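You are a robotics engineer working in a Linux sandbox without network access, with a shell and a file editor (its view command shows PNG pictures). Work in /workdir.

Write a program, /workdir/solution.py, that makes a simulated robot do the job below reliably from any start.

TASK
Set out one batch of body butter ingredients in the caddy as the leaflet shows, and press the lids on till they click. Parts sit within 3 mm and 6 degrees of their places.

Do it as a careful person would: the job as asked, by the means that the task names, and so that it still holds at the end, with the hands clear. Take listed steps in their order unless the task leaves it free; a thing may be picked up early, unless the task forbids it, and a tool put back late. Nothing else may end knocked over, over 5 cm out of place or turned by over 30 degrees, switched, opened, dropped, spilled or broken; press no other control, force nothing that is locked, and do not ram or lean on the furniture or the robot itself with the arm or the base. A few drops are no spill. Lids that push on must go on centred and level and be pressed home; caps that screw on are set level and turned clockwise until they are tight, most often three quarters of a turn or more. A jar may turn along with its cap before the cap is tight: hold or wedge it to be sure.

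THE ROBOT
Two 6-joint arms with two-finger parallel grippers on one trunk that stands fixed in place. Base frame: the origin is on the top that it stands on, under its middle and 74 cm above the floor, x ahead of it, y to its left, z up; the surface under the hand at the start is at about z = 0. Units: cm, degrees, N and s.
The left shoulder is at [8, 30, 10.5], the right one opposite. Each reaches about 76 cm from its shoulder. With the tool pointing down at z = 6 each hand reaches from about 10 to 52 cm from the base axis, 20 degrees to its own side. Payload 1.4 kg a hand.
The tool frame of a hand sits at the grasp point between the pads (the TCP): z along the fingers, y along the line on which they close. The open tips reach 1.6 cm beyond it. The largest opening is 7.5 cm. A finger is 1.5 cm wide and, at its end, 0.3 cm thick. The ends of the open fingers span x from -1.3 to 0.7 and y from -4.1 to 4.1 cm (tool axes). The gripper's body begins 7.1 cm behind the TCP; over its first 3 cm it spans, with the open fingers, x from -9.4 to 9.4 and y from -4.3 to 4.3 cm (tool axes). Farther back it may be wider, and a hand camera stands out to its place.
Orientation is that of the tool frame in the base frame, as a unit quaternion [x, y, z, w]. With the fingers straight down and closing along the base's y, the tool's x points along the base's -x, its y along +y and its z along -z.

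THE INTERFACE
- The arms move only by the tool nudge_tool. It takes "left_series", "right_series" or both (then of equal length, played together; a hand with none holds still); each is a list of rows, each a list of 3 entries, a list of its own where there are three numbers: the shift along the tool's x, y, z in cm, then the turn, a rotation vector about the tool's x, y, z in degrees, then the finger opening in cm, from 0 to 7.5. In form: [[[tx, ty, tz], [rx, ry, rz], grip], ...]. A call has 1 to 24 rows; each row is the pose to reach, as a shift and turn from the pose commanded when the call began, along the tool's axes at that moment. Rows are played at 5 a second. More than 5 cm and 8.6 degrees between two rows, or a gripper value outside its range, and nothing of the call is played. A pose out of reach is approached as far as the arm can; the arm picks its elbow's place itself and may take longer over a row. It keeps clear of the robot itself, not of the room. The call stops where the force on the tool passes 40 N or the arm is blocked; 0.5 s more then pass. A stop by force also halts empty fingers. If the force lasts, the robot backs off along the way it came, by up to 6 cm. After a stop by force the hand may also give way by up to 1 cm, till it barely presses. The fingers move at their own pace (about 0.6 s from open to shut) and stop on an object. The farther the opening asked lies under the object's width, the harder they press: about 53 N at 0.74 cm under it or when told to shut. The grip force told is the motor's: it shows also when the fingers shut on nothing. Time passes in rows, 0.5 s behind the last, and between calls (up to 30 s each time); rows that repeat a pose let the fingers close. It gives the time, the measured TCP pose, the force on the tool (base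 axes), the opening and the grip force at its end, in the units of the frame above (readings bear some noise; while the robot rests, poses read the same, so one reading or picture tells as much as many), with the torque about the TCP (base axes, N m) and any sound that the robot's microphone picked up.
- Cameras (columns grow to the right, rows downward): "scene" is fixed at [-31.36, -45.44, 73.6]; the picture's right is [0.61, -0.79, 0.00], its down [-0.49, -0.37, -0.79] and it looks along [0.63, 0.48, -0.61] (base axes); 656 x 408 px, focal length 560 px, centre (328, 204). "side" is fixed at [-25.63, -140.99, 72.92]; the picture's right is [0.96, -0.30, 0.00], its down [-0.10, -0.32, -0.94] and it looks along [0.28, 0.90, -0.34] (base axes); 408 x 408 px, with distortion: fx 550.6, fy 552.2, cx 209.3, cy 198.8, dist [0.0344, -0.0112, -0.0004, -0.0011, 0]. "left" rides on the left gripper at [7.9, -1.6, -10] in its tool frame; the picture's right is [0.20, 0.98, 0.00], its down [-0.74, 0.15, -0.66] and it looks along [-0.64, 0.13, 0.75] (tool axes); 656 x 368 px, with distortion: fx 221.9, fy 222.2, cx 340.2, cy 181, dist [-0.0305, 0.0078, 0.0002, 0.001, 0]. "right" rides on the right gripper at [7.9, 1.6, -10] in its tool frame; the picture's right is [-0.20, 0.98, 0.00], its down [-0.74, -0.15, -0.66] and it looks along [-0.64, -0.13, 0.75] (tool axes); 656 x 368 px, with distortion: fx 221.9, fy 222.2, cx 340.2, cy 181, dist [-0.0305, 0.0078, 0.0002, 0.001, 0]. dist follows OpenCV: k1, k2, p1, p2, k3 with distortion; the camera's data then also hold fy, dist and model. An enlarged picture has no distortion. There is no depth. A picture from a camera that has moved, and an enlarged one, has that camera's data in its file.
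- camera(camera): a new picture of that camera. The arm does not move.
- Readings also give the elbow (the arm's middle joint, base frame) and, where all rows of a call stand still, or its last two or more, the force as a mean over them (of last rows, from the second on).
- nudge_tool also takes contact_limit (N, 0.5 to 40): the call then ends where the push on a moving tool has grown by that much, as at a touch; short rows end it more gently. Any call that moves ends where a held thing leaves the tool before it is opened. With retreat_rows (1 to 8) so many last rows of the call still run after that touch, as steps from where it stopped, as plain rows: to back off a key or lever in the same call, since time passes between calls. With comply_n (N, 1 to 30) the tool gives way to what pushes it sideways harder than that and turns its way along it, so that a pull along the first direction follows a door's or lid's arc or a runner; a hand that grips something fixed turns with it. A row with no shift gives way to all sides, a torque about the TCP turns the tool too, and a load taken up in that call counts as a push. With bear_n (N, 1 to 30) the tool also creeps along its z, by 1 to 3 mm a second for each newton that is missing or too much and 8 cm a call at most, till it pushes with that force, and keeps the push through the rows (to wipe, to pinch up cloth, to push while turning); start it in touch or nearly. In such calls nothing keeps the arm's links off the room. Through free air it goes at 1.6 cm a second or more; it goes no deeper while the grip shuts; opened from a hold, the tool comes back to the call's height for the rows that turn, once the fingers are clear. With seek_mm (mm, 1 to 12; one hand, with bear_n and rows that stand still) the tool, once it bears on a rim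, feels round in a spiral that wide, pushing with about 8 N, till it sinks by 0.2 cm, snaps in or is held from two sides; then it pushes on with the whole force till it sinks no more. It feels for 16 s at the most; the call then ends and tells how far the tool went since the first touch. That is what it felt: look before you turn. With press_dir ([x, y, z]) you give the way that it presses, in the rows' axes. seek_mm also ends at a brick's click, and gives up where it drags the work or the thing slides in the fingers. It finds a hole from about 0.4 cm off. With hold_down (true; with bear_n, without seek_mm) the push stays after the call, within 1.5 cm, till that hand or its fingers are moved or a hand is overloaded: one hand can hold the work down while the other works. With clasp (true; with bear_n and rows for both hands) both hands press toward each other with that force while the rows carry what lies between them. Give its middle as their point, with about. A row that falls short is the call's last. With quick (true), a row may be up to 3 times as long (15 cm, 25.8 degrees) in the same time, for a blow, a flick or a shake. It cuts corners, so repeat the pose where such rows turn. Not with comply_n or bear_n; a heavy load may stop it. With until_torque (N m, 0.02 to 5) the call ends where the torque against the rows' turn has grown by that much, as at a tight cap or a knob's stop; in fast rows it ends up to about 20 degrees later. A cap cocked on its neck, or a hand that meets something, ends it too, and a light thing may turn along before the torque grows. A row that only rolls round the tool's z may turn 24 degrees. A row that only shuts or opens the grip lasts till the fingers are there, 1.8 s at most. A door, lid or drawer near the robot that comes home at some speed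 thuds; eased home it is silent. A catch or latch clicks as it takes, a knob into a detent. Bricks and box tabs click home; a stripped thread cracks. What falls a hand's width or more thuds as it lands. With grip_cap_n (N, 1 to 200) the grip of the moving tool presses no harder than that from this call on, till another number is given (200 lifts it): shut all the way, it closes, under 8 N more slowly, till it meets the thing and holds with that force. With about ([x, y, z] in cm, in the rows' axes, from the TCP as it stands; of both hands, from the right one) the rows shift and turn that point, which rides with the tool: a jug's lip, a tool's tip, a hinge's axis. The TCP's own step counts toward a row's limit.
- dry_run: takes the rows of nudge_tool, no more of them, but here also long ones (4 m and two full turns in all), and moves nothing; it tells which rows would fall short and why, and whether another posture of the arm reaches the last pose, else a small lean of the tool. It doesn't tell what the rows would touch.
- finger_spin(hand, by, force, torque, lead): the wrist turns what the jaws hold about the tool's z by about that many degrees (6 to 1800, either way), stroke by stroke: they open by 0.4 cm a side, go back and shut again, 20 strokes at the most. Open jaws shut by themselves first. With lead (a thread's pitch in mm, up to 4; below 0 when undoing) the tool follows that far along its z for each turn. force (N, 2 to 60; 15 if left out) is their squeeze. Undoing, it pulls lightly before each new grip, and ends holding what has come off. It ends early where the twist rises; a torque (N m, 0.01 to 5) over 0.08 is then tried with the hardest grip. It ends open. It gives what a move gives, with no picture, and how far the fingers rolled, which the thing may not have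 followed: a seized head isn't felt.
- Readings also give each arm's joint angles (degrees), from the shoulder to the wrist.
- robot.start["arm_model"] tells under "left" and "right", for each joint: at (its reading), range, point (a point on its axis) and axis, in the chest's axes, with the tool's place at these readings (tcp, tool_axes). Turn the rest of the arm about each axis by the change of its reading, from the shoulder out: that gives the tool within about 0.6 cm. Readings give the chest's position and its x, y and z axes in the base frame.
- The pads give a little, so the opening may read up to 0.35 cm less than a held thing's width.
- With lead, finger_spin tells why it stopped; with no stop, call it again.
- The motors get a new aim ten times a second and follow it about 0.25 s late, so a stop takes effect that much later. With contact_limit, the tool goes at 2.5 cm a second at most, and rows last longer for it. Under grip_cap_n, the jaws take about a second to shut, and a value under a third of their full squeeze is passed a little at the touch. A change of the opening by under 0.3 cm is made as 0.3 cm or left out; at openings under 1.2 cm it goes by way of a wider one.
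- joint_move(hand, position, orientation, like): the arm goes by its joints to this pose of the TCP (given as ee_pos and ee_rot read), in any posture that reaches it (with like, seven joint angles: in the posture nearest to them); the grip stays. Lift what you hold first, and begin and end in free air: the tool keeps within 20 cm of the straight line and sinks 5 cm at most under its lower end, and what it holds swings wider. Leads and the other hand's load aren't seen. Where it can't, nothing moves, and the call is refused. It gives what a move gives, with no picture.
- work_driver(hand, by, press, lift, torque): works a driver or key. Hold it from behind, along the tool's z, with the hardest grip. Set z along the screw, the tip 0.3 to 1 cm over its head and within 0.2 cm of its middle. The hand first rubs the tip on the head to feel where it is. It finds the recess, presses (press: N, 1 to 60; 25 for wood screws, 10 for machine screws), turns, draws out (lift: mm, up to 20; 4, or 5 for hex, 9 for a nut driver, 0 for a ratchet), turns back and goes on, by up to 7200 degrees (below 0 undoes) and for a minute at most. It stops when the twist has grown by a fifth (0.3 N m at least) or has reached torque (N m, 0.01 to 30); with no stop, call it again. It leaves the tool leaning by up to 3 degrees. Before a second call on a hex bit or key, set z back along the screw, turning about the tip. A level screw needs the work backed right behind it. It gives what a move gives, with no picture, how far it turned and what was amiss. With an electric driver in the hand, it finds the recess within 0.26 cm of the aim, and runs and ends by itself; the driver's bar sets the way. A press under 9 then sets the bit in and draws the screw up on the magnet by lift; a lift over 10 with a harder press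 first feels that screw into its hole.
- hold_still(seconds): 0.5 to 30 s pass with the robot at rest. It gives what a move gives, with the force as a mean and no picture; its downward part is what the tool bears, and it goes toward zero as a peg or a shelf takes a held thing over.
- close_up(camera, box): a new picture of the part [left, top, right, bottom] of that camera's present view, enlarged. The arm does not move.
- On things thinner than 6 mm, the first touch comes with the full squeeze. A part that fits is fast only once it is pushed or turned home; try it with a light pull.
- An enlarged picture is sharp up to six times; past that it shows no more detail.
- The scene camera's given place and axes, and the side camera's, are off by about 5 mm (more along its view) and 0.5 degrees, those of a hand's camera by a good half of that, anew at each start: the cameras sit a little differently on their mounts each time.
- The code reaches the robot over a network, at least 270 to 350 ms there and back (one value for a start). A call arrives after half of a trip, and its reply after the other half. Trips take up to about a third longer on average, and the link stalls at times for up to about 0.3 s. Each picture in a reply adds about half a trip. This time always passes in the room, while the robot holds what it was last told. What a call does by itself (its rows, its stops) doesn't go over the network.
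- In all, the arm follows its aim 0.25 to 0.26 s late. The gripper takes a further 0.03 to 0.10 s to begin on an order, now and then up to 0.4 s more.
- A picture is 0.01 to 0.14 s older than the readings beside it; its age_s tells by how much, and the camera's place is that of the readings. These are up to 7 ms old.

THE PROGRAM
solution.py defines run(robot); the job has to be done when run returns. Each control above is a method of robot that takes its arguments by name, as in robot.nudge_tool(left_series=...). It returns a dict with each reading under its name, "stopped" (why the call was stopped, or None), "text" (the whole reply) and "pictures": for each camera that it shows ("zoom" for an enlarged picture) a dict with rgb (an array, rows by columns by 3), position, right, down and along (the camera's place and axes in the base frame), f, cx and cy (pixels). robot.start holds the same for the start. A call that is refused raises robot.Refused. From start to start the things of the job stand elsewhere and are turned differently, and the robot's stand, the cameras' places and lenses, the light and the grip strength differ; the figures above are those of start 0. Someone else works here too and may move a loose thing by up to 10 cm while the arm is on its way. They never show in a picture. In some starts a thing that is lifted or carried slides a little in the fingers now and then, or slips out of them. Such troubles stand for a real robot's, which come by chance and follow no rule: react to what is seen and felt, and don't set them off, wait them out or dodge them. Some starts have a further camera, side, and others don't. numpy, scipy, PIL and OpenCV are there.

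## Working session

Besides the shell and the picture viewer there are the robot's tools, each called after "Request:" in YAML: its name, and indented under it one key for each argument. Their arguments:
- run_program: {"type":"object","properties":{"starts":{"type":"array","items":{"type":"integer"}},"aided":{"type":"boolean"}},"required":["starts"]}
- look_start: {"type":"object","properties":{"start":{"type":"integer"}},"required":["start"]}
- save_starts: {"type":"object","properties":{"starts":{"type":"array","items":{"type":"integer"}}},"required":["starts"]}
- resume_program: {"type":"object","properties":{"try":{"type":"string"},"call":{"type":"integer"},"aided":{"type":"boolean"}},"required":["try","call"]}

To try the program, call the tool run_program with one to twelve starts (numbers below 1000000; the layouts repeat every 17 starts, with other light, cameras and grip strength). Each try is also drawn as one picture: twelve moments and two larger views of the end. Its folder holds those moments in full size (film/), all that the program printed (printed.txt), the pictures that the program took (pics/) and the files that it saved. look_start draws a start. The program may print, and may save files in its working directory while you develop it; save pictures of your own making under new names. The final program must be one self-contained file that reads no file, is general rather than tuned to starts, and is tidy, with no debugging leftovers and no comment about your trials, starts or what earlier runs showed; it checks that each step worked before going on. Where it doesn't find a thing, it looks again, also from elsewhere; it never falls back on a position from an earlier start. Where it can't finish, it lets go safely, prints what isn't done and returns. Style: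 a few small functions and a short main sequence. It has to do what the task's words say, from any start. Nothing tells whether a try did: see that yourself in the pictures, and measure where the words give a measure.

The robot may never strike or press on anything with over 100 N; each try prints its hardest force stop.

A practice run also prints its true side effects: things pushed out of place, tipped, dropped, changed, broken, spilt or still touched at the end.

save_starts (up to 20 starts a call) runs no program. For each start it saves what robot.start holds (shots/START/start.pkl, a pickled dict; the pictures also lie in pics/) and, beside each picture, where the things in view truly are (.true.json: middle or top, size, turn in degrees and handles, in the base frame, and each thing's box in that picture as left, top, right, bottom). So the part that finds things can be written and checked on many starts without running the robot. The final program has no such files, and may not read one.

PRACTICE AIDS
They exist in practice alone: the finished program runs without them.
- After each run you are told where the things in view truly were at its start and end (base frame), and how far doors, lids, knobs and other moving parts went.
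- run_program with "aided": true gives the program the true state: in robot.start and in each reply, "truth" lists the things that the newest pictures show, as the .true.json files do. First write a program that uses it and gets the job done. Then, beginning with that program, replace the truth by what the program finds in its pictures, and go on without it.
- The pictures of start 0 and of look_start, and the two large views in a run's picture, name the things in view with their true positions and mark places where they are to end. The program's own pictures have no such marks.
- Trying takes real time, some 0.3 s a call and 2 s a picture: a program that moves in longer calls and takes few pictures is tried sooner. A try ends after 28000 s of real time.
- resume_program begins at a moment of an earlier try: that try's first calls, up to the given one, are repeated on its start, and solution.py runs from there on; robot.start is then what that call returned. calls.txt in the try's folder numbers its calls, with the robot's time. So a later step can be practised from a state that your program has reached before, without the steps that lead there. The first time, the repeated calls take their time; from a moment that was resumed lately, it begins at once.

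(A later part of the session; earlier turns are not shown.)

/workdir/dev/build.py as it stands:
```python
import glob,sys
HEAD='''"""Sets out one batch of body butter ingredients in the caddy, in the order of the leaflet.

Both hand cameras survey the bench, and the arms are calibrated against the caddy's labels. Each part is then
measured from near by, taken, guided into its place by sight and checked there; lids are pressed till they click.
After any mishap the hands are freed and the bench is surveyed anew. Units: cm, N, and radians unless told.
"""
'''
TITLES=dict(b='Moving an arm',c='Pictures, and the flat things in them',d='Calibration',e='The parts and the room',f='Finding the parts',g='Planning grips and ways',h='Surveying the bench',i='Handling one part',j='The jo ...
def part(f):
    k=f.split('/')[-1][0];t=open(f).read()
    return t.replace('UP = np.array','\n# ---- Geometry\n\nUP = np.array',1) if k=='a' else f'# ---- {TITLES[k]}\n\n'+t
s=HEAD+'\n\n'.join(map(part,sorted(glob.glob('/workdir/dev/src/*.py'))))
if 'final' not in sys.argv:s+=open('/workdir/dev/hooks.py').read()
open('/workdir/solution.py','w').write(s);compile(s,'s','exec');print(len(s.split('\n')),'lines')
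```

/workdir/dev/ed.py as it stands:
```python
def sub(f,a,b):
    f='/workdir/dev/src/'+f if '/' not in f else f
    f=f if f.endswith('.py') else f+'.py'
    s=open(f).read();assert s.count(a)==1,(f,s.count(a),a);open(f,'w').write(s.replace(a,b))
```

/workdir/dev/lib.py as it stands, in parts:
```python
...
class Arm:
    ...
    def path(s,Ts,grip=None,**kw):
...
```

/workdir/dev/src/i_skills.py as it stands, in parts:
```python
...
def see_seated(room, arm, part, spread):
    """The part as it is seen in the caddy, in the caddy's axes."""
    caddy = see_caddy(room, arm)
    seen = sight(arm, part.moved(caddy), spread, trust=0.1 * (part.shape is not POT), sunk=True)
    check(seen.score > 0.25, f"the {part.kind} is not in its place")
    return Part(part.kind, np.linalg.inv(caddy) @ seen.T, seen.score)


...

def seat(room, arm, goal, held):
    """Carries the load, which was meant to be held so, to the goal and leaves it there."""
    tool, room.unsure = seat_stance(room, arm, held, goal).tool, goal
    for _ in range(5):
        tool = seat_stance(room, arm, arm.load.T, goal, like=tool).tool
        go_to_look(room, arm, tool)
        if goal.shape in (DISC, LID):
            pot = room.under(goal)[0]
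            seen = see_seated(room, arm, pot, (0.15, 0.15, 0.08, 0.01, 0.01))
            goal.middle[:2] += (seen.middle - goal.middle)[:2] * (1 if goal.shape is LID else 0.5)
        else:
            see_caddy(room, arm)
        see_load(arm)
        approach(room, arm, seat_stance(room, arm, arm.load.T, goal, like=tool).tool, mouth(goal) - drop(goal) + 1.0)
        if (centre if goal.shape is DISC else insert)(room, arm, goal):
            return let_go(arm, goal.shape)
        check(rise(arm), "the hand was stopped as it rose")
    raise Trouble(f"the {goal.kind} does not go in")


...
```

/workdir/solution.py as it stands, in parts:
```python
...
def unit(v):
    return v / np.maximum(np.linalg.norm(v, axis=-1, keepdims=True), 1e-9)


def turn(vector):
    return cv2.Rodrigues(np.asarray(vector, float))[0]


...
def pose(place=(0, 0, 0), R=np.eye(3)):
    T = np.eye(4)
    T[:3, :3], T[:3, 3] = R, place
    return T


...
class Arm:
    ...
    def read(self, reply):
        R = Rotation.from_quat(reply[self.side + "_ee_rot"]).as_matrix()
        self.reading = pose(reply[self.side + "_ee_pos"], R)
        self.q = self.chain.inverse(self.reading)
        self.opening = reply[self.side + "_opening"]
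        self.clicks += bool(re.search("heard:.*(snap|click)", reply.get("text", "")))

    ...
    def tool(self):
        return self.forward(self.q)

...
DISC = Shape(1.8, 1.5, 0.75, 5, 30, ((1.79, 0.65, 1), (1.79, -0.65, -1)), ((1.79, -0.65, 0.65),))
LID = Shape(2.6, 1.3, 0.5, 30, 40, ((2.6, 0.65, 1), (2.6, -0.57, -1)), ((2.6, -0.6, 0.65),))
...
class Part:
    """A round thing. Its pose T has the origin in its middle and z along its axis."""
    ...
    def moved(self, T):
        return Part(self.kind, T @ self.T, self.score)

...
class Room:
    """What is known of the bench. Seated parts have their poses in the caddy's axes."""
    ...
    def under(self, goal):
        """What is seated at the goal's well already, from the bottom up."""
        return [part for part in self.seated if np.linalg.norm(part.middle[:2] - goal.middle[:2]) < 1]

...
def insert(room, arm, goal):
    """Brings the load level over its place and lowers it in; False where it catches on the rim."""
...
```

```bash
cd /workdir/dev; cat ed.py; python - <<'E'
from ed import sub
import inspect
f='/workdir/dev/src/i_skills.py'
s=open(f).read()
old='''            pot = room.under(goal)[0]
            seen = see_seated(room, arm, pot, (0.15, 0.15, 0.08, 0.01, 0.01))
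            goal.middle[:2] += (seen.middle - goal.middle)[:2] * (1 if goal.shape is LID else 0.5)
'''
assert s.count(old)==1
s=s.replace(old,'''            suit_pot(room, arm, goal)
''')
old='''def seat(room, arm, goal, held):'''
s=s.replace(old,'''def suit_pot(room, arm, goal):
    """Moves a lid's goal onto the middle of the pot as it is seen, and a disc's only as far as the pot's mouth demands."""
    pot, *discs = room.under(goal)
    middle = see_seated(room, arm, pot, (0.15, 0.15, 0.08, 0.01, 0.01)).middle[:2]
    drift = 0.08 * len(discs) * arm.tool[:2, 0] @ room.caddy[:2, :2]  # a disc that lands on another slides toward the camera
    gap, leeway = pot.middle[:2] - drift - middle, 0.1 * (goal.shape is DISC)
    goal.middle[:2] = middle + min(leeway, np.linalg.norm(gap)) * unit(gap)


'''+old)
open(f,'w').write(s)
E
grep -n "seated" src/*.py | grep -v '"""' ; python build.py final; diff old/solution_025.py ../solution.py
```

```text
def sub(f,a,b):
    f='/workdir/dev/src/'+f if '/' not in f else f
    f=f if f.endswith('.py') else f+'.py'
    s=open(f).read();assert s.count(a)==1,(f,s.count(a),a);open(f,'w').write(s.replace(a,b))
src/e_room.py:108:        self.loose, self.seated, self.clicked, self.failures, self.unsure = [], [], [], [], None
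src/e_room.py:130:        return [part for part in self.seated if np.linalg.norm(part.middle[:2] - goal.middle[:2]) < 1]
src/e_room.py:148:        parts = [part for part in self.loose if part not in but] + [part.moved(self.caddy) for part in self.seated if part not in but]
src/f_parts.py:130:    known = [part.moved(room.caddy) for part in room.seated]
src/f_parts.py:144:    return sift(room, found, 0.235)[len(room.seated):]
src/g_plan.py:4:RIM = 2.5  # of a seated pot, over the caddy's top
src/i_skills.py:76:    for part in [part.moved(room.caddy) for part in room.seated] + ([arm.load.moved(arm.tool)] if arm.load else []):
src/i_skills.py:88:def see_seated(room, arm, part, spread):
src/i_skills.py:167:    middle = see_seated(room, arm, pot, (0.15, 0.15, 0.08, 0.01, 0.01)).middle[:2]
src/i_skills.py:210:    room.unsure, room.seated = goal, [part for part in room.seated if part is not goal]
src/i_skills.py:213:        seen = see_seated(room, arm, goal, (0.3, 0.3, 0.3, 0.12, 0.12))
src/i_skills.py:217:            return room.seated.append(goal)
src/j_main.py:52:        if room.unsure and lacks(room.unsure.kind, room.loose + room.seated):
src/j_main.py:60:        goals = next(filter(None, ([goal for goal in step if goal not in room.seated] for step in steps)), None)
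src/j_main.py:69:    for goal in [part for part in reversed(room.seated) if part.shape in (LID, VIAL)]:
src/j_main.py:84:    left = [goal.kind for step in steps for goal in step if goal not in room.seated]
1362 lines
1204a1205,1213
> def suit_pot(room, arm, goal):
>     """Moves a lid's goal onto the middle of the pot as it is seen, and a disc's only as far as the pot's mouth demands."""
>     pot, *discs = room.under(goal)
>     middle = see_seated(room, arm, pot, (0.15, 0.15, 0.08, 0.01, 0.01)).middle[:2]
>     drift = 0.08 * len(discs) * arm.tool[:2, 0] @ room.caddy[:2, :2]  # a disc that lands on another slides toward the camera
>     gap, leeway = pot.middle[:2] - drift - middle, 0.1 * (goal.shape is DISC)
>     goal.middle[:2] = middle + min(leeway, np.linalg.norm(gap)) * unit(gap)
> 
> 
1212,1214c1221
<             pot = room.under(goal)[0]
<             seen = see_seated(room, arm, pot, (0.15, 0.15, 0.08, 0.01, 0.01))
<             goal.middle[:2] += (seen.middle - goal.middle)[:2] * (1 if goal.shape is LID else 0.5)
---
>             suit_pot(room, arm, goal)
```

```bash
cd /workdir/dev; python - <<'E'
from ed import sub
sub('i_skills','''    middle = see_seated(room, arm, pot, (0.15, 0.15, 0.08, 0.01, 0.01)).middle[:2]
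    drift = 0.08 * len(discs) * arm.tool[:2, 0] @ room.caddy[:2, :2]  # a disc that lands on another slides toward the camera
    gap, leeway = pot.middle[:2] - drift - middle, 0.1 * (goal.shape is DISC)
    goal.middle[:2] = middle + min(leeway, np.linalg.norm(gap)) * unit(gap)
''','''    seen = see_seated(room, arm, pot, (0.15, 0.15, 0.08, 0.01, 0.01))
    off = np.clip(seen.middle - pot.middle, -0.3, 0.3)[:2]  # the well allows no more
    drift = 0.08 * len(discs) * arm.tool[:2, 0] @ room.caddy[:2, :2]  # a disc that lands on another slides toward the camera
    leeway = min(np.linalg.norm(off + drift), 0.1 * (goal.shape is DISC))
    goal.middle[:2] = pot.middle[:2] + off - leeway * unit(off + drift)
''')
E
python build.py final; python - <<'E'
import sys,types
sys.path.insert(0,'/workdir');import solution as S, numpy as np
for yaw in (-90,92):
  for kind,n,off in (('shea butter',0,(0.05,0)),('shea butter',0,(0.2,0)),('shea butter',1,(0,0)),('lid',2,(0.1,-0.1))):
    room=S.Room([],S.pose([35,0,3.5],S.turn(np.radians(yaw)*S.UP)),None,None)
    room.seated=[S.Part('pot',S.pose([0,3.6,.6]))]+[S.Part('shea butter',S.pose([0,3.6,1.5*k-.1])) for k in range(n)]
    S.see_seated=lambda r,a,p,s:p.moved(S.pose([*off,0]))
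    g=S.Part(kind,S.pose([0,3.6,1]));S.suit_pot(room,types.SimpleNamespace(tool=S.pose(R=S.DOWN)),g)
    print(yaw,kind,n,off,(g.middle-[0,3.6,1]).round(3),'base',(room.caddy[:3,:3]@(g.middle-[0,3.6,1])).round(3))
E
rm -rf /workdir/__pycache__; cp /workdir/solution.py old/solution_026.py; rm -rf old/src_026; cp -r src old/src_026; md5sum /workdir/solution.py
```

```text
1363 lines
-90 shea butter 0 (0.05, 0) [0. 0. 0.] base [0. 0. 0.]
-90 shea butter 0 (0.2, 0) [0.1 0.  0. ] base [ 0.  -0.1  0. ]
-90 shea butter 1 (0, 0) [0.   0.08 0.  ] base [0.08 0.   0.  ]
-90 lid 2 (0.1, -0.1) [ 0.1 -0.1  0. ] base [-0.1 -0.1  0. ]
92 shea butter 0 (0.05, 0) [0. 0. 0.] base [0. 0. 0.]
92 shea butter 0 (0.2, 0) [0.1 0.  0. ] base [-0.003  0.1    0.   ]
92 shea butter 1 (0, 0) [-0.003 -0.08   0.   ] base [0.08 0.   0.  ]
92 lid 2 (0.1, -0.1) [ 0.1 -0.1  0. ] base [0.096 0.103 0.   ]
d764ed41eec5a0dd37c31a5a1f142658  /workdir/solution.py
```

Request:
run_program:
  starts: [324,325,326,327,328,329,330,331,332,333,334,335]

```text
start 324: the program ran to its end; ended at 1127 s after 661 calls; force stops 0; side effects: none; picture: runs/026_start324/film.png
truly, at the start (base frame, cm): ingredient caddy middle [35.6, -1.0, 2.3], turned -90.0 degrees; small glass pot middle [42.6, -20.5, 2.9], turned -90.0 degrees; small glass pot middle [33.6, -20.5, 2.9], turned -90.0 degrees; small glass pot middle [15.7, -22.5, 2.7], turned 86.0 degrees; beeswax disc middle [29.0, 16.2, 1.8], turned -139.0 degrees; shea butter disc middle [44.1, 19.0, 1.8], turned -90.0 degrees; shea butter disc middle [29.1, 26.5, 1.8], turned -90.0 degrees; coconut oil disc middle [15.4, 18.6, 1.4], turned -114.0 degrees; coconut oil disc middle [36.7, 28.1, 1.8], turned 22.0 degrees; lavender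 vial middle [17.2, -12.8, 4.5], turned -122.0 degrees; tea tree vial middle [25.3, 0.0, 4.5], turned 124.0 degrees; pot lid middle [49.0, -31.0, 1.5], turned 13.0 degrees; pot lid middle [39.3, -31.1, 1.7], turned -58.0 degrees; pot lid middle [24.5, -31.2, 1.7], turned -111.0 degrees; cocoa butter disc middle [44.1, 26.5, 1.8], turned -90.0 degrees; cocoa butter disc middle [36.6, 19.0, 1.8], turned -90.0 degrees
truly, at the end (base frame, cm): ingredient caddy middle [35.6, -1.0, 2.3], turned -90.0 degrees; small glass pot middle [39.3, -9.1, 4.1], turned -70.0 degrees; small glass pot middle [39.3, -0.9, 4.1], turned -60.0 degrees; small glass pot middle [39.3, 7.2, 4.1], turned -115.0 degrees; beeswax disc middle [39.1, 7.2, 3.4], turned -138.0 degrees; shea butter disc middle [39.2, -1.0, 4.9], turned -129.0 degrees; shea butter disc middle [39.2, -0.9, 3.4], turned -131.0 degrees; coconut oil disc middle [39.2, -9.1, 4.9], turned 135.0 degrees; coconut oil disc middle [39.3, -9.1, 3.4], turned -30.0 degrees; lavender vial middle [31.4, 8.6, 5.7], turned -84.0 degrees; tea tree vial middle [31.4, -10.5, 5.7], turned 113.0 degrees; pot lid middle [39.3, 7.2, 5.8], turned 63.0 degrees; pot lid middle [39.3, -9.1, 5.8], turned -18.0 degrees; pot lid middle [39.3, -0.9, 5.8], turned -63.0 degrees; cocoa butter disc middle [36.6, 19.0, 1.8], turned -90.0 degrees; cocoa butter disc middle [44.1, 26.5, 1.8], turned -90.0 degrees
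Looking again, as the lid is not where it was.
The batch is set out and the lids have clicked.

start 325: the program ran to its end; ended at 1130 s after 648 calls; force stops 0; side effects: none; picture: runs/026_start325/film.png
truly, at the start (base frame, cm): ingredient caddy middle [35.6, -1.0, 2.3], turned -90.0 degrees; small glass pot middle [42.6, -20.5, 2.9], turned -90.0 degrees; small glass pot middle [33.6, -20.5, 2.9], turned -90.0 degrees; small glass pot middle [10.1, -17.8, 1.9], turned 91.0 degrees; beeswax disc middle [28.6, 20.5, 1.8], turned 83.0 degrees; shea butter disc middle [43.2, 19.3, 1.8], turned 33.0 degrees; shea butter disc middle [30.3, 27.9, 1.8], turned -101.0 degrees; coconut oil disc middle [10.4, 13.0, 0.8], turned 42.0 degrees; coconut oil disc middle [36.6, 26.5, 1.8], turned -90.0 degrees; lavender vial middle [24.0, -12.6, 4.5], turned -32.0 degrees; tea tree vial middle [10.7, -9.7, 3.5], turned 57.0 degrees; pot lid middle [48.2, -33.6, 1.3], turned 124.0 degrees; pot lid middle [33.6, -29.3, 1.7], turned -90.0 degrees; pot lid middle [26.3, -33.7, 1.7], turned -79.0 degrees; cocoa butter disc middle [44.1, 26.5, 1.8], turned -90.0 degrees; cocoa butter disc middle [36.6, 19.0, 1.8], turned -90.0 degrees
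truly, at the end (base frame, cm): ingredient caddy middle [35.6, -1.0, 2.3], turned -90.0 degrees; small glass pot middle [39.2, -9.1, 4.1], turned -69.0 degrees; small glass pot middle [39.3, -1.1, 4.1], turned -35.0 degrees; small glass pot middle [39.3, 7.2, 4.1], turned 170.0 degrees; beeswax disc middle [39.2, 7.2, 3.4], turned 86.0 degrees; shea butter disc middle [39.4, -1.1, 4.9], turned -7.0 degrees; shea butter disc middle [39.4, -1.2, 3.4], turned -141.0 degrees; coconut oil disc middle [39.3, -9.1, 3.4], turned -9.0 degrees; coconut oil disc middle [39.1, -9.0, 4.9], turned -131.0 degrees; lavender vial middle [31.4, 8.4, 5.7], turned 7.0 degrees; tea tree vial middle [31.4, -10.6, 5.7], turned 17.0 degrees; pot lid middle [39.3, 7.2, 5.8], turned -146.0 degrees; pot lid middle [39.3, -1.1, 5.8], turned -50.0 degrees; pot lid middle [39.2, -9.1, 5.8], turned -9.0 degrees; cocoa butter disc middle [36.6, 19.0, 1.8], turned -90.0 degrees; cocoa butter disc middle [44.1, 26.5, 1.8], turned -90.0 degrees
Looking again, as the pot is not where it was.
The batch is set out and the lids have clicked.

start 326: the program ran to its end; ended at 1213 s after 672 calls; force stops 0; side effects: none; picture: runs/026_start326/film.png
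truly, at the start (base frame, cm): ingredient caddy middle [36.8, 1.4, 2.3], turned 92.0 degrees; small glass pot middle [42.6, -20.5, 2.9], turned -90.0 degrees; small glass pot middle [34.3, -18.2, 2.9], turned 23.0 degrees; small glass pot middle [24.4, -33.2, 2.9], turned 16.0 degrees; beeswax disc middle [36.2, 32.8, 1.4], turned -177.0 degrees; shea butter disc middle [41.9, 18.4, 1.8], turned 107.0 degrees; shea butter disc middle [29.9, 32.5, 1.6], turned 91.0 degrees; coconut oil disc middle [18.3, 21.8, 1.8], turned 30.0 degrees; coconut oil disc middle [29.0, 22.2, 1.8], turned 26.0 degrees; lavender vial middle [17.6, -11.8, 4.5], turned 126.0 degrees; tea tree vial middle [23.0, -2.1, 4.5], turned -13.0 degrees; pot lid middle [44.7, -27.6, 1.7], turned -178.0 degrees; pot lid middle [35.5, -29.3, 1.7], turned 150.0 degrees; cocoa butter disc middle [44.1, 26.5, 1.8], turned -90.0 degrees; cocoa butter disc middle [36.6, 19.0, 1.8], turned -90.0 degrees; guest towel middle [29.6, -50.3, 1.9], its own corners [[24.0, -39.4, 0.3], [22.4, -53.2, 1.9], [18.6, -61.2, 0.7], [31.4, -40.6, 5.0]], 33% lying open
truly, at the end (base frame, cm): ingredient caddy middle [36.8, 1.4, 2.3], turned 93.0 degrees; small glass pot middle [33.2, 1.1, 4.1], turned -41.0 degrees; small glass pot middle [32.8, 9.4, 4.1], turned 56.0 degrees; small glass pot middle [33.7, -6.9, 4.1], turned 68.0 degrees; beeswax disc middle [33.6, -7.0, 3.4], turned 66.0 degrees; shea butter disc middle [33.1, 1.3, 3.4], turned 68.0 degrees; shea butter disc middle [33.1, 1.1, 4.9], turned -37.0 degrees; coconut oil disc middle [32.8, 9.5, 3.4], turned 17.0 degrees; lavender vial middle [41.3, -7.9, 5.7], turned 97.0 degrees; tea tree vial middle [40.5, 11.0, 5.7], turned 29.0 degrees; pot lid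 middle [33.2, 1.1, 5.8], turned -130.0 degrees; pot lid middle [32.8, 9.4, 5.8], turned -150.0 degrees; pot lid middle [33.7, -6.9, 5.8], turned 20.0 degrees; cocoa butter disc middle [36.6, 19.0, 1.8], turned -90.0 degrees; cocoa butter disc middle [44.1, 26.5, 1.8], turned -90.0 degrees; guest towel middle [29.6, -50.3, 1.9], its own corners [[24.0, -39.4, 0.3], [22.4, -53.2, 1.9], [18.6, -61.2, 0.7], [31.4, -40.6, 5.0]], 33% lying open
Looking again, as the arm was stopped on its way.
Looking again, as the lid is not in the hand.
The batch is set out and the lids have clicked.

start 327: the program ran to its end; ended at 1160 s after 677 calls; force stops 0; side effects: none; picture: runs/026_start327/film.png
truly, at the start (base frame, cm): ingredient caddy middle [35.6, 29.0, 2.3], turned -90.0 degrees; small glass pot middle [44.5, 8.6, 2.9], turned -157.0 degrees; small glass pot middle [33.6, 9.5, 2.9], turned -90.0 degrees; small glass pot middle [15.4, 6.3, 2.6], turned -56.0 degrees; beeswax disc middle [43.8, 63.1, 1.3], turned -23.0 degrees; shea butter disc middle [44.1, 49.0, 1.8], turned -90.0 degrees; shea butter disc middle [30.6, 55.9, 1.8], turned -177.0 degrees; coconut oil disc middle [10.5, 50.7, 0.8], turned 179.0 degrees; coconut oil disc middle [28.7, 49.4, 1.8], turned -93.0 degrees; lavender vial middle [13.1, 20.3, 1.5], turned -88.0 degrees; tea tree vial middle [12.7, 15.5, 1.5], turned 85.0 degrees; pot lid middle [45.6, -4.7, 1.5], turned -58.0 degrees; pot lid middle [35.2, -1.9, 1.7], turned -76.0 degrees; pot lid middle [26.7, 6.4, 1.7], turned -174.0 degrees; guest towel middle [29.6, -20.3, 1.9], its own corners [[24.0, -9.4, 0.3], [22.4, -23.2, 1.9], [18.6, -31.2, 0.7], [31.4, -10.6, 5.0]], 33% lying open; clove vial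 middle [21.6, 37.5, 4.5], turned -90.0 degrees
truly, at the end (base frame, cm): ingredient caddy middle [35.6, 29.0, 2.3], turned -90.0 degrees; small glass pot middle [39.3, 20.7, 4.1], turned -147.0 degrees; small glass pot middle [39.3, 37.3, 4.1], turned -60.0 degrees; small glass pot middle [39.3, 29.1, 4.1], turned 86.0 degrees; beeswax disc middle [39.1, 37.2, 3.4], turned -71.0 degrees; shea butter disc middle [39.2, 29.1, 4.9], turned -109.0 degrees; shea butter disc middle [39.2, 29.1, 3.4], turned 135.0 degrees; coconut oil disc middle [39.2, 20.7, 3.4], turned 78.0 degrees; coconut oil disc middle [39.2, 20.8, 4.9], turned -139.0 degrees; lavender vial middle [31.4, 38.6, 5.7], turned -54.0 degrees; tea tree vial middle [31.4, 19.4, 5.7], turned -41.0 degrees; pot lid middle [39.3, 29.1, 5.8], turned 1.0 degrees; pot lid middle [39.3, 20.7, 5.8], turned -67.0 degrees; pot lid middle [39.3, 37.3, 5.8], turned -123.0 degrees; clove vial middle [21.6, 37.5, 4.5], turned -90.0 degrees; green prep board middle [32.6, 29.0, 0.5], turned -90.0 degrees
Looking again, as the tea tree is not in the hand.
The batch is set out and the lids have clicked.

start 328: the program ran to its end; ended at 1021 s after 583 calls; force stops 0; side effects: none; picture: runs/026_start328/film.png
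truly, at the start (base frame, cm): ingredient caddy middle [35.6, 1.1, 2.3], turned 68.0 degrees; small glass pot middle [43.0, -22.2, 2.9], turned -43.0 degrees; small glass pot middle [36.1, -17.9, 2.9], turned -179.0 degrees; beeswax disc middle [32.0, 25.1, 1.8], turned 126.0 degrees; shea butter disc middle [43.8, 20.7, 1.8], turned 84.0 degrees; shea butter disc middle [41.7, 31.8, 1.8], turned 110.0 degrees; coconut oil disc middle [19.0, 12.8, 1.8], turned -180.0 degrees; coconut oil disc middle [35.0, 31.4, 1.8], turned 85.0 degrees; lavender vial middle [9.6, -13.2, 3.5], turned 141.0 degrees; tea tree vial middle [17.1, -12.4, 4.5], turned 85.0 degrees; pot lid middle [43.3, -34.6, 1.5], turned -136.0 degrees; pot lid middle [32.4, -33.7, 1.7], turned -142.0 degrees; pot lid middle [28.3, -22.1, 1.7], turned 108.0 degrees; cocoa butter disc middle [44.1, 26.5, 1.8], turned -90.0 degrees; cocoa butter disc middle [36.6, 19.0, 1.8], turned -90.0 degrees; guest towel middle [29.6, -50.3, 1.9], its own corners [[24.0, -39.4, 0.3], [22.4, -53.2, 1.9], [18.6, -61.2, 0.7], [31.4, -40.6, 5.0]], 33% lying open
truly, at the end (base frame, cm): ingredient caddy middle [35.6, 1.1, 2.3], turned 68.0 degrees; small glass pot middle [29.2, -5.2, 4.1], turned 6.0 degrees; small glass pot middle [32.3, 2.3, 4.1], turned -142.0 degrees; beeswax disc middle [29.2, -5.3, 3.4], turned 92.0 degrees; shea butter disc middle [32.3, 2.3, 3.4], turned 93.0 degrees; shea butter disc middle [32.3, 2.2, 4.9], turned 98.0 degrees; coconut oil disc middle [35.2, 9.9, 4.9], turned -151.0 degrees; coconut oil disc middle [35.3, 10.0, 3.4], turned 55.0 degrees; lavender vial middle [36.0, -9.4, 5.7], turned 109.0 degrees; tea tree vial middle [43.0, 8.4, 5.7], turned 152.0 degrees; pot lid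 middle [35.3, 9.9, 5.8], turned -17.0 degrees; pot lid middle [29.2, -5.2, 5.8], turned -84.0 degrees; pot lid middle [32.3, 2.3, 5.8], turned 156.0 degrees; cocoa butter disc middle [36.6, 19.0, 1.8], turned -90.0 degrees; cocoa butter disc middle [44.1, 26.5, 1.8], turned -90.0 degrees; guest towel middle [29.6, -50.3, 1.9], its own corners [[24.0, -39.4, 0.3], [22.4, -53.2, 1.9], [18.6, -61.2, 0.7], [31.4, -40.6, 5.0]], 33% lying open
The batch is set out and the lids have clicked.

start 329: the program ran to its end; ended at 1479 s after 859 calls; force stops 0; side effects: none; picture: runs/026_start329/film.png
truly, at the start (base frame, cm): ingredient caddy middle [35.6, -1.0, 2.3], turned -90.0 degrees; small glass pot middle [45.6, -18.2, 2.9], turned 90.0 degrees; small glass pot middle [33.6, -18.5, 2.9], turned 176.0 degrees; small glass pot middle [24.1, -22.9, 2.9], turned 127.0 degrees; beeswax disc middle [29.1, 19.0, 1.8], turned -90.0 degrees; shea butter disc middle [46.4, 3.6, 1.8], turned 174.0 degrees; shea butter disc middle [29.1, 31.0, 1.8], turned 8.0 degrees; coconut oil disc middle [8.4, 15.3, 0.8], turned 86.0 degrees; coconut oil disc middle [31.3, 25.1, 1.8], turned -53.0 degrees; lavender vial middle [10.8, -13.6, 1.5], turned 89.0 degrees; tea tree vial middle [22.0, -12.9, 4.5], turned 39.0 degrees; pot lid middle [46.3, -34.5, 1.4], turned 43.0 degrees; pot lid middle [32.6, -26.4, 1.7], turned 12.0 degrees; pot lid middle [16.5, -33.7, 1.3], turned -150.0 degrees; cocoa butter disc middle [44.1, 26.5, 1.8], turned -90.0 degrees; cocoa butter disc middle [36.6, 19.0, 1.8], turned -90.0 degrees
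truly, at the end (base frame, cm): ingredient caddy middle [35.6, -1.0, 2.3], turned -90.0 degrees; small glass pot middle [39.3, -0.9, 4.1], turned 131.0 degrees; small glass pot middle [39.3, 7.3, 4.1], turned -162.0 degrees; small glass pot middle [39.2, -9.1, 4.1], turned 147.0 degrees; beeswax disc middle [39.2, 7.2, 3.4], turned -115.0 degrees; shea butter disc middle [39.1, -0.9, 4.9], turned 175.0 degrees; shea butter disc middle [39.2, -0.9, 3.4], turned -68.0 degrees; coconut oil disc middle [39.1, -9.2, 3.4], turned 19.0 degrees; coconut oil disc middle [39.0, -9.0, 4.9], turned -93.0 degrees; lavender vial middle [31.3, 8.5, 5.7], turned -87.0 degrees; tea tree vial middle [31.3, -10.5, 5.7], turned 29.0 degrees; pot lid middle [39.3, 7.3, 5.8], turned 155.0 degrees; pot lid middle [39.3, -0.9, 5.8], turned 63.0 degrees; pot lid middle [39.2, -9.1, 5.8], turned 159.0 degrees; cocoa butter disc middle [36.6, 19.0, 1.8], turned -90.0 degrees; cocoa butter disc middle [44.1, 26.5, 1.8], turned -90.0 degrees
Looking again, as the pot is not where it was.
Looking again, as the fingers do not get round the lid.
Looking again, as the fingers do not get round the lid.
The batch is set out and the lids have clicked.

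start 330: the program ran to its end; ended at 1005 s after 598 calls; force stops 0; side effects: none; picture: runs/026_start330/film.png
truly, at the start (base frame, cm): ingredient caddy middle [35.6, 9.0, 2.3], turned -90.0 degrees; small glass pot middle [41.9, -12.1, 2.9], turned 79.0 degrees; small glass pot middle [33.6, -10.5, 2.9], turned -90.0 degrees; small glass pot middle [15.1, -22.0, 2.5], turned -166.0 degrees; beeswax disc middle [29.1, 29.0, 1.8], turned -90.0 degrees; shea butter disc middle [44.1, 29.0, 1.8], turned -90.0 degrees; shea butter disc middle [28.6, 38.6, 1.8], turned 88.0 degrees; coconut oil disc middle [23.7, 24.9, 1.8], turned 18.0 degrees; coconut oil disc middle [36.9, 40.7, 1.8], turned -130.0 degrees; lavender vial middle [21.7, 12.7, 4.5], turned 104.0 degrees; tea tree vial middle [11.0, -1.8, 3.5], turned 59.0 degrees; pot lid middle [49.0, -20.2, 1.5], turned 30.0 degrees; pot lid middle [40.9, -23.0, 1.7], turned 174.0 degrees; pot lid middle [23.8, -9.0, 1.7], turned 10.0 degrees; cocoa butter disc middle [36.6, 29.0, 1.8], turned -90.0 degrees; cocoa butter disc middle [44.1, 36.5, 1.8], turned -90.0 degrees
truly, at the end (base frame, cm): ingredient caddy middle [35.6, 9.0, 2.3], turned -90.0 degrees; small glass pot middle [39.3, 9.0, 4.1], turned 117.0 degrees; small glass pot middle [39.3, 17.2, 4.1], turned -67.0 degrees; small glass pot middle [39.3, 0.7, 4.1], turned -26.0 degrees; beeswax disc middle [39.4, 17.3, 3.4], turned -121.0 degrees; shea butter disc middle [39.3, 9.0, 4.9], turned -130.0 degrees; shea butter disc middle [39.4, 9.2, 3.4], turned 33.0 degrees; coconut oil disc middle [39.3, 0.8, 4.9], turned -72.0 degrees; coconut oil disc middle [39.3, 0.6, 3.4], turned 169.0 degrees; lavender vial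 middle [31.3, 18.5, 5.7], turned 173.0 degrees; tea tree vial middle [31.4, -0.5, 5.7], turned 18.0 degrees; pot lid middle [39.3, 9.0, 5.8], turned 78.0 degrees; pot lid middle [39.3, 0.7, 5.8], turned -156.0 degrees; pot lid middle [39.3, 17.2, 5.8], turned 50.0 degrees; cocoa butter disc middle [36.6, 29.0, 1.8], turned -90.0 degrees; clove vial middle [21.6, 17.5, 4.5], turned -90.0 degrees
The batch is set out and the lids have clicked.

start 331: the program ran to its end; ended at 997 s after 582 calls; force stops 0; side effects: none; picture: runs/026_start331/film.png
truly, at the start (base frame, cm): ingredient caddy middle [35.6, -1.0, 2.3], turned -90.0 degrees; small glass pot middle [41.9, -18.9, 2.9], turned -156.0 degrees; small glass pot middle [32.0, -18.5, 2.9], turned -18.0 degrees; small glass pot middle [24.0, -25.0, 2.9], turned -94.0 degrees; beeswax disc middle [29.1, 19.0, 1.8], turned -90.0 degrees; shea butter disc middle [44.7, 17.2, 1.8], turned -40.0 degrees; shea butter disc middle [29.1, 26.5, 1.8], turned -90.0 degrees; coconut oil disc middle [20.0, 19.5, 1.8], turned 24.0 degrees; coconut oil disc middle [36.6, 31.3, 1.8], turned -93.0 degrees; lavender vial middle [10.9, -14.9, 3.5], turned -106.0 degrees; tea tree vial middle [9.9, -5.1, 3.5], turned 95.0 degrees; pot lid middle [47.3, -29.8, 1.7], turned -84.0 degrees; pot lid middle [38.6, -28.8, 1.7], turned 55.0 degrees; pot lid middle [16.7, -33.0, 1.4], turned 135.0 degrees; cocoa butter disc middle [44.1, 26.5, 1.8], turned -90.0 degrees; cocoa butter disc middle [36.6, 19.0, 1.8], turned -90.0 degrees
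truly, at the end (base frame, cm): ingredient caddy middle [35.6, -1.0, 2.3], turned -90.0 degrees; small glass pot middle [39.3, -9.1, 4.1], turned -146.0 degrees; small glass pot middle [39.2, 7.2, 4.1], turned 12.0 degrees; small glass pot middle [39.3, -1.1, 4.1], turned -34.0 degrees; beeswax disc middle [39.1, 7.0, 3.4], turned -90.0 degrees; shea butter disc middle [39.3, -1.0, 4.9], turned -80.0 degrees; shea butter disc middle [39.4, -1.2, 3.4], turned -130.0 degrees; coconut oil disc middle [39.4, -9.1, 3.4], turned -16.0 degrees; coconut oil disc middle [39.2, -9.0, 4.9], turned -153.0 degrees; lavender vial middle [31.3, 8.5, 5.7], turned -56.0 degrees; tea tree vial middle [31.4, -10.5, 5.7], turned 55.0 degrees; pot lid middle [39.2, 7.2, 5.8], turned -24.0 degrees; pot lid middle [39.3, -1.1, 5.8], turned 104.0 degrees; pot lid middle [39.3, -9.1, 5.8], turned 105.0 degrees; cocoa butter disc middle [36.6, 19.0, 1.8], turned -90.0 degrees; cocoa butter disc middle [44.1, 26.5, 1.8], turned -90.0 degrees
The batch is set out and the lids have clicked.

start 332: the program ran to its end; ended at 1063 s after 618 calls; force stops 0; side effects: none; picture: runs/026_start332/film.png
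truly, at the start (base frame, cm): ingredient caddy middle [35.6, -1.0, 2.3], turned -90.0 degrees; small glass pot middle [42.5, -22.3, 2.9], turned -179.0 degrees; small glass pot middle [33.0, -18.6, 2.9], turned -171.0 degrees; small glass pot middle [17.0, -22.0, 3.0], turned -62.0 degrees; beeswax disc middle [34.3, 33.1, 1.4], turned 53.0 degrees; shea butter disc middle [46.2, 11.3, 1.8], turned 174.0 degrees; shea butter disc middle [28.8, 21.1, 1.8], turned 3.0 degrees; coconut oil disc middle [22.2, 14.9, 1.8], turned 127.0 degrees; coconut oil disc middle [33.5, 26.4, 1.8], turned 92.0 degrees; lavender vial middle [24.6, -15.2, 4.5], turned 162.0 degrees; tea tree vial middle [22.2, -5.4, 4.5], turned 67.0 degrees; pot lid middle [49.1, -30.8, 1.5], turned -48.0 degrees; pot lid middle [33.6, -26.7, 1.7], turned 91.0 degrees; pot lid middle [19.2, -33.6, 1.7], turned -158.0 degrees; cocoa butter disc middle [44.1, 26.5, 1.8], turned -90.0 degrees; cocoa butter disc middle [36.6, 19.0, 1.8], turned -90.0 degrees
truly, at the end (base frame, cm): ingredient caddy middle [35.6, -1.0, 2.3], turned -90.0 degrees; small glass pot middle [39.3, 7.1, 4.1], turned -130.0 degrees; small glass pot middle [39.3, -1.1, 4.1], turned -151.0 degrees; small glass pot middle [39.4, -9.2, 4.1], turned -53.0 degrees; beeswax disc middle [39.2, 7.1, 3.4], turned -54.0 degrees; shea butter disc middle [39.2, -1.0, 4.9], turned 132.0 degrees; shea butter disc middle [39.4, -1.1, 3.4], turned -28.0 degrees; coconut oil disc middle [39.5, -9.2, 3.4], turned 95.0 degrees; coconut oil disc middle [39.4, -9.3, 4.9], turned 54.0 degrees; lavender vial middle [31.5, 8.4, 5.7], turned -168.0 degrees; tea tree vial middle [31.3, -10.5, 5.7], turned 38.0 degrees; pot lid middle [39.3,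 7.1, 5.8], turned 22.0 degrees; pot lid middle [39.3, -1.1, 5.8], turned 142.0 degrees; pot lid middle [39.4, -9.2, 5.8], turned -69.0 degrees; cocoa butter disc middle [36.6, 19.0, 1.8], turned -90.0 degrees; cocoa butter disc middle [44.1, 26.5, 1.8], turned -90.0 degrees
The batch is set out and the lids have clicked.

start 333: the program ran to its end; ended at 1002 s after 597 calls; force stops 0; side effects: none; picture: runs/026_start333/film.png
truly, at the start (base frame, cm): ingredient caddy middle [35.6, 4.0, 2.3], turned -90.0 degrees; small glass pot middle [42.6, -15.5, 2.9], turned -90.0 degrees; small glass pot middle [31.9, -14.0, 2.9], turned -50.0 degrees; small glass pot middle [25.3, -26.1, 2.9], turned 104.0 degrees; beeswax disc middle [29.1, 24.0, 1.8], turned -90.0 degrees; shea butter disc middle [44.1, 24.0, 1.8], turned -90.0 degrees; shea butter disc middle [29.3, 35.9, 1.8], turned -152.0 degrees; coconut oil disc middle [12.7, 24.1, 0.8], turned -95.0 degrees; coconut oil disc middle [38.8, 36.2, 1.8], turned 178.0 degrees; lavender vial middle [7.8, -4.6, 3.5], turned -118.0 degrees; tea tree vial middle [22.6, -9.7, 4.5], turned 103.0 degrees; pot lid middle [40.7, -29.5, 1.5], turned 6.0 degrees; pot lid middle [33.6, -24.3, 1.7], turned -90.0 degrees; pot lid middle [15.8, -27.4, 1.3], turned 31.0 degrees; cocoa butter disc middle [44.1, 31.5, 1.8], turned -90.0 degrees; cocoa butter disc middle [36.6, 24.0, 1.8], turned -90.0 degrees
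truly, at the end (base frame, cm): ingredient caddy middle [35.6, 4.0, 2.3], turned -90.0 degrees; small glass pot middle [39.3, 3.9, 4.1], turned -50.0 degrees; small glass pot middle [39.2, 12.1, 4.1], turned -30.0 degrees; small glass pot middle [39.3, -4.2, 4.1], turned 146.0 degrees; shea butter disc middle [39.2, 3.9, 4.9], turned -131.0 degrees; shea butter disc middle [39.2, 3.8, 3.4], turned 149.0 degrees; coconut oil disc middle [39.4, -4.2, 4.9], turned 117.0 degrees; coconut oil disc middle [39.2, -4.2, 3.4], turned 134.0 degrees; lavender vial middle [31.5, 13.4, 5.7], turned -68.0 degrees; tea tree vial middle [31.5, -5.6, 5.7], turned 84.0 degrees; pot lid middle [39.3, 12.1, 5.8], turned 126.0 degrees; pot lid middle [39.3, 3.9, 5.8], turned -31.0 degrees; pot lid middle [39.3, -4.2, 5.8], turned -23.0 degrees; cocoa butter disc middle [36.6, 24.0, 1.8], turned -90.0 degrees; guest towel middle [29.6, -45.3, 1.9], its own corners [[24.0, -34.4, 0.3], [22.4, -48.2, 1.9], [18.6, -56.2, 0.7], [31.4, -35.6, 5.0]], 33% lying open; clove vial middle [21.6, 12.5, 4.5], turned -90.0 degrees
The batch is set out and the lids have clicked.

start 334: the program ran to its end; ended at 1265 s after 680 calls; force stops 0; side effects: none; picture: runs/026_start334/film.png
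truly, at the start (base frame, cm): ingredient caddy middle [35.6, -1.0, 2.3], turned -90.0 degrees; small glass pot middle [42.6, -20.5, 2.9], turned -90.0 degrees; small glass pot middle [34.7, -20.3, 2.9], turned 83.0 degrees; small glass pot middle [24.6, -20.5, 2.9], turned -90.0 degrees; beeswax disc middle [29.1, 19.0, 1.8], turned -90.0 degrees; shea butter disc middle [44.1, 19.0, 1.8], turned -90.0 degrees; shea butter disc middle [28.5, 28.3, 1.8], turned -59.0 degrees; coconut oil disc middle [8.6, 11.2, 0.8], turned -126.0 degrees; coconut oil disc middle [37.6, 33.1, 1.4], turned -68.0 degrees; lavender vial middle [10.8, -8.5, 3.5], turned 71.0 degrees; tea tree vial middle [19.9, -11.0, 4.5], turned -59.0 degrees; pot lid middle [48.2, -31.9, 1.5], turned -161.0 degrees; pot lid middle [33.6, -29.3, 1.7], turned -90.0 degrees; pot lid middle [22.7, -32.1, 1.7], turned 0.0 degrees; cocoa butter disc middle [44.1, 26.5, 1.8], turned -90.0 degrees; cocoa butter disc middle [36.6, 19.0, 1.8], turned -90.0 degrees
truly, at the end (base frame, cm): ingredient caddy middle [35.6, -1.0, 2.3], turned -90.0 degrees; small glass pot middle [39.2, -0.9, 4.1], turned -51.0 degrees; small glass pot middle [39.3, 7.1, 4.1], turned 119.0 degrees; small glass pot middle [39.2, -9.1, 4.1], turned -77.0 degrees; beeswax disc middle [39.1, 7.0, 3.4], turned -110.0 degrees; shea butter disc middle [39.1, -0.8, 4.9], turned -123.0 degrees; shea butter disc middle [39.2, -0.8, 3.4], turned -111.0 degrees; coconut oil disc middle [39.3, -9.1, 3.4], turned 160.0 degrees; coconut oil disc middle [39.2, -9.0, 4.9], turned 69.0 degrees; lavender vial middle [31.5, 8.5, 5.7], turned 121.0 degrees; tea tree vial middle [31.5, -10.6, 5.7], turned -79.0 degrees; pot lid middle [39.3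, 7.1, 5.8], turned -92.0 degrees; pot lid middle [39.2, -9.1, 5.8], turned -30.0 degrees; pot lid middle [39.3, -0.9, 5.8], turned 99.0 degrees; cocoa butter disc middle [36.6, 19.0, 1.8], turned -90.0 degrees; cocoa butter disc middle [44.1, 26.5, 1.8], turned -90.0 degrees
Looking again, as the coconut oil is not where it was.
Looking again, as the coconut oil is not in the hand.
The batch is set out and the lids have clicked.

start 335: the program ran to its end; ended at 997 s after 584 calls; force stops 0; side effects: none; picture: runs/026_start335/film.png
truly, at the start (base frame, cm): ingredient caddy middle [33.5, 7.4, 2.3], turned 92.0 degrees; small glass pot middle [43.3, -10.8, 2.9], turned 33.0 degrees; small glass pot middle [34.5, -14.6, 2.9], turned -52.0 degrees; small glass pot middle [20.3, -13.7, 3.0], turned -8.0 degrees; beeswax disc middle [29.1, 24.0, 1.8], turned -90.0 degrees; shea butter disc middle [44.8, 25.7, 1.8], turned -96.0 degrees; shea butter disc middle [29.1, 36.8, 1.8], turned 165.0 degrees; coconut oil disc middle [24.1, 25.8, 1.8], turned -96.0 degrees; coconut oil disc middle [36.6, 31.5, 1.8], turned -90.0 degrees; lavender vial middle [6.2, -7.5, 3.5], turned 0.0 degrees; tea tree vial middle [21.6, 4.0, 4.5], turned -90.0 degrees; pot lid middle [46.6, -26.0, 1.7], turned 38.0 degrees; pot lid middle [34.8, -28.9, 1.7], turned -176.0 degrees; pot lid middle [26.6, -22.5, 1.7], turned -81.0 degrees; cocoa butter disc middle [44.1, 31.5, 1.8], turned -90.0 degrees; cocoa butter disc middle [36.6, 24.0, 1.8], turned -90.0 degrees
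truly, at the end (base frame, cm): ingredient caddy middle [33.5, 7.4, 2.3], turned 92.0 degrees; small glass pot middle [30.1, -0.8, 4.1], turned 77.0 degrees; small glass pot middle [29.9, 7.2, 4.1], turned -30.0 degrees; beeswax disc middle [30.1, -1.0, 3.4], turned -138.0 degrees; shea butter disc middle [29.9, 7.3, 4.9], turned -95.0 degrees; shea butter disc middle [29.8, 7.3, 3.4], turned 98.0 degrees; coconut oil disc middle [29.7, 15.6, 3.4], turned -143.0 degrees; coconut oil disc middle [29.6, 15.7, 4.9], turned -129.0 degrees; lavender vial middle [37.9, -1.9, 5.7], turned -27.0 degrees; tea tree vial middle [37.3, 17.0, 5.7], turned -48.0 degrees; pot lid middle [29.6, 15.5, 5.8], turned 90.0 degrees; pot lid middle [30.1, -0.8, 5.8], turned -105.0 degrees; pot lid middle [29.9, 7.2, 5.8], turned -15.0 degrees; cocoa butter disc middle [36.6, 24.0, 1.8], turned -90.0 degrees; guest towel middle [29.6, -45.3, 1.9], its own corners [[24.0, -34.4, 0.3], [22.4, -48.2, 1.9], [18.6, -56.2, 0.7], [31.4, -35.6, 5.0]], 33% lying open; clove vial middle [21.6, 12.5, 4.5], turned -90.0 degrees
Looking again, as the lid is not where it was.
The batch is set out and the lids have clicked.
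```

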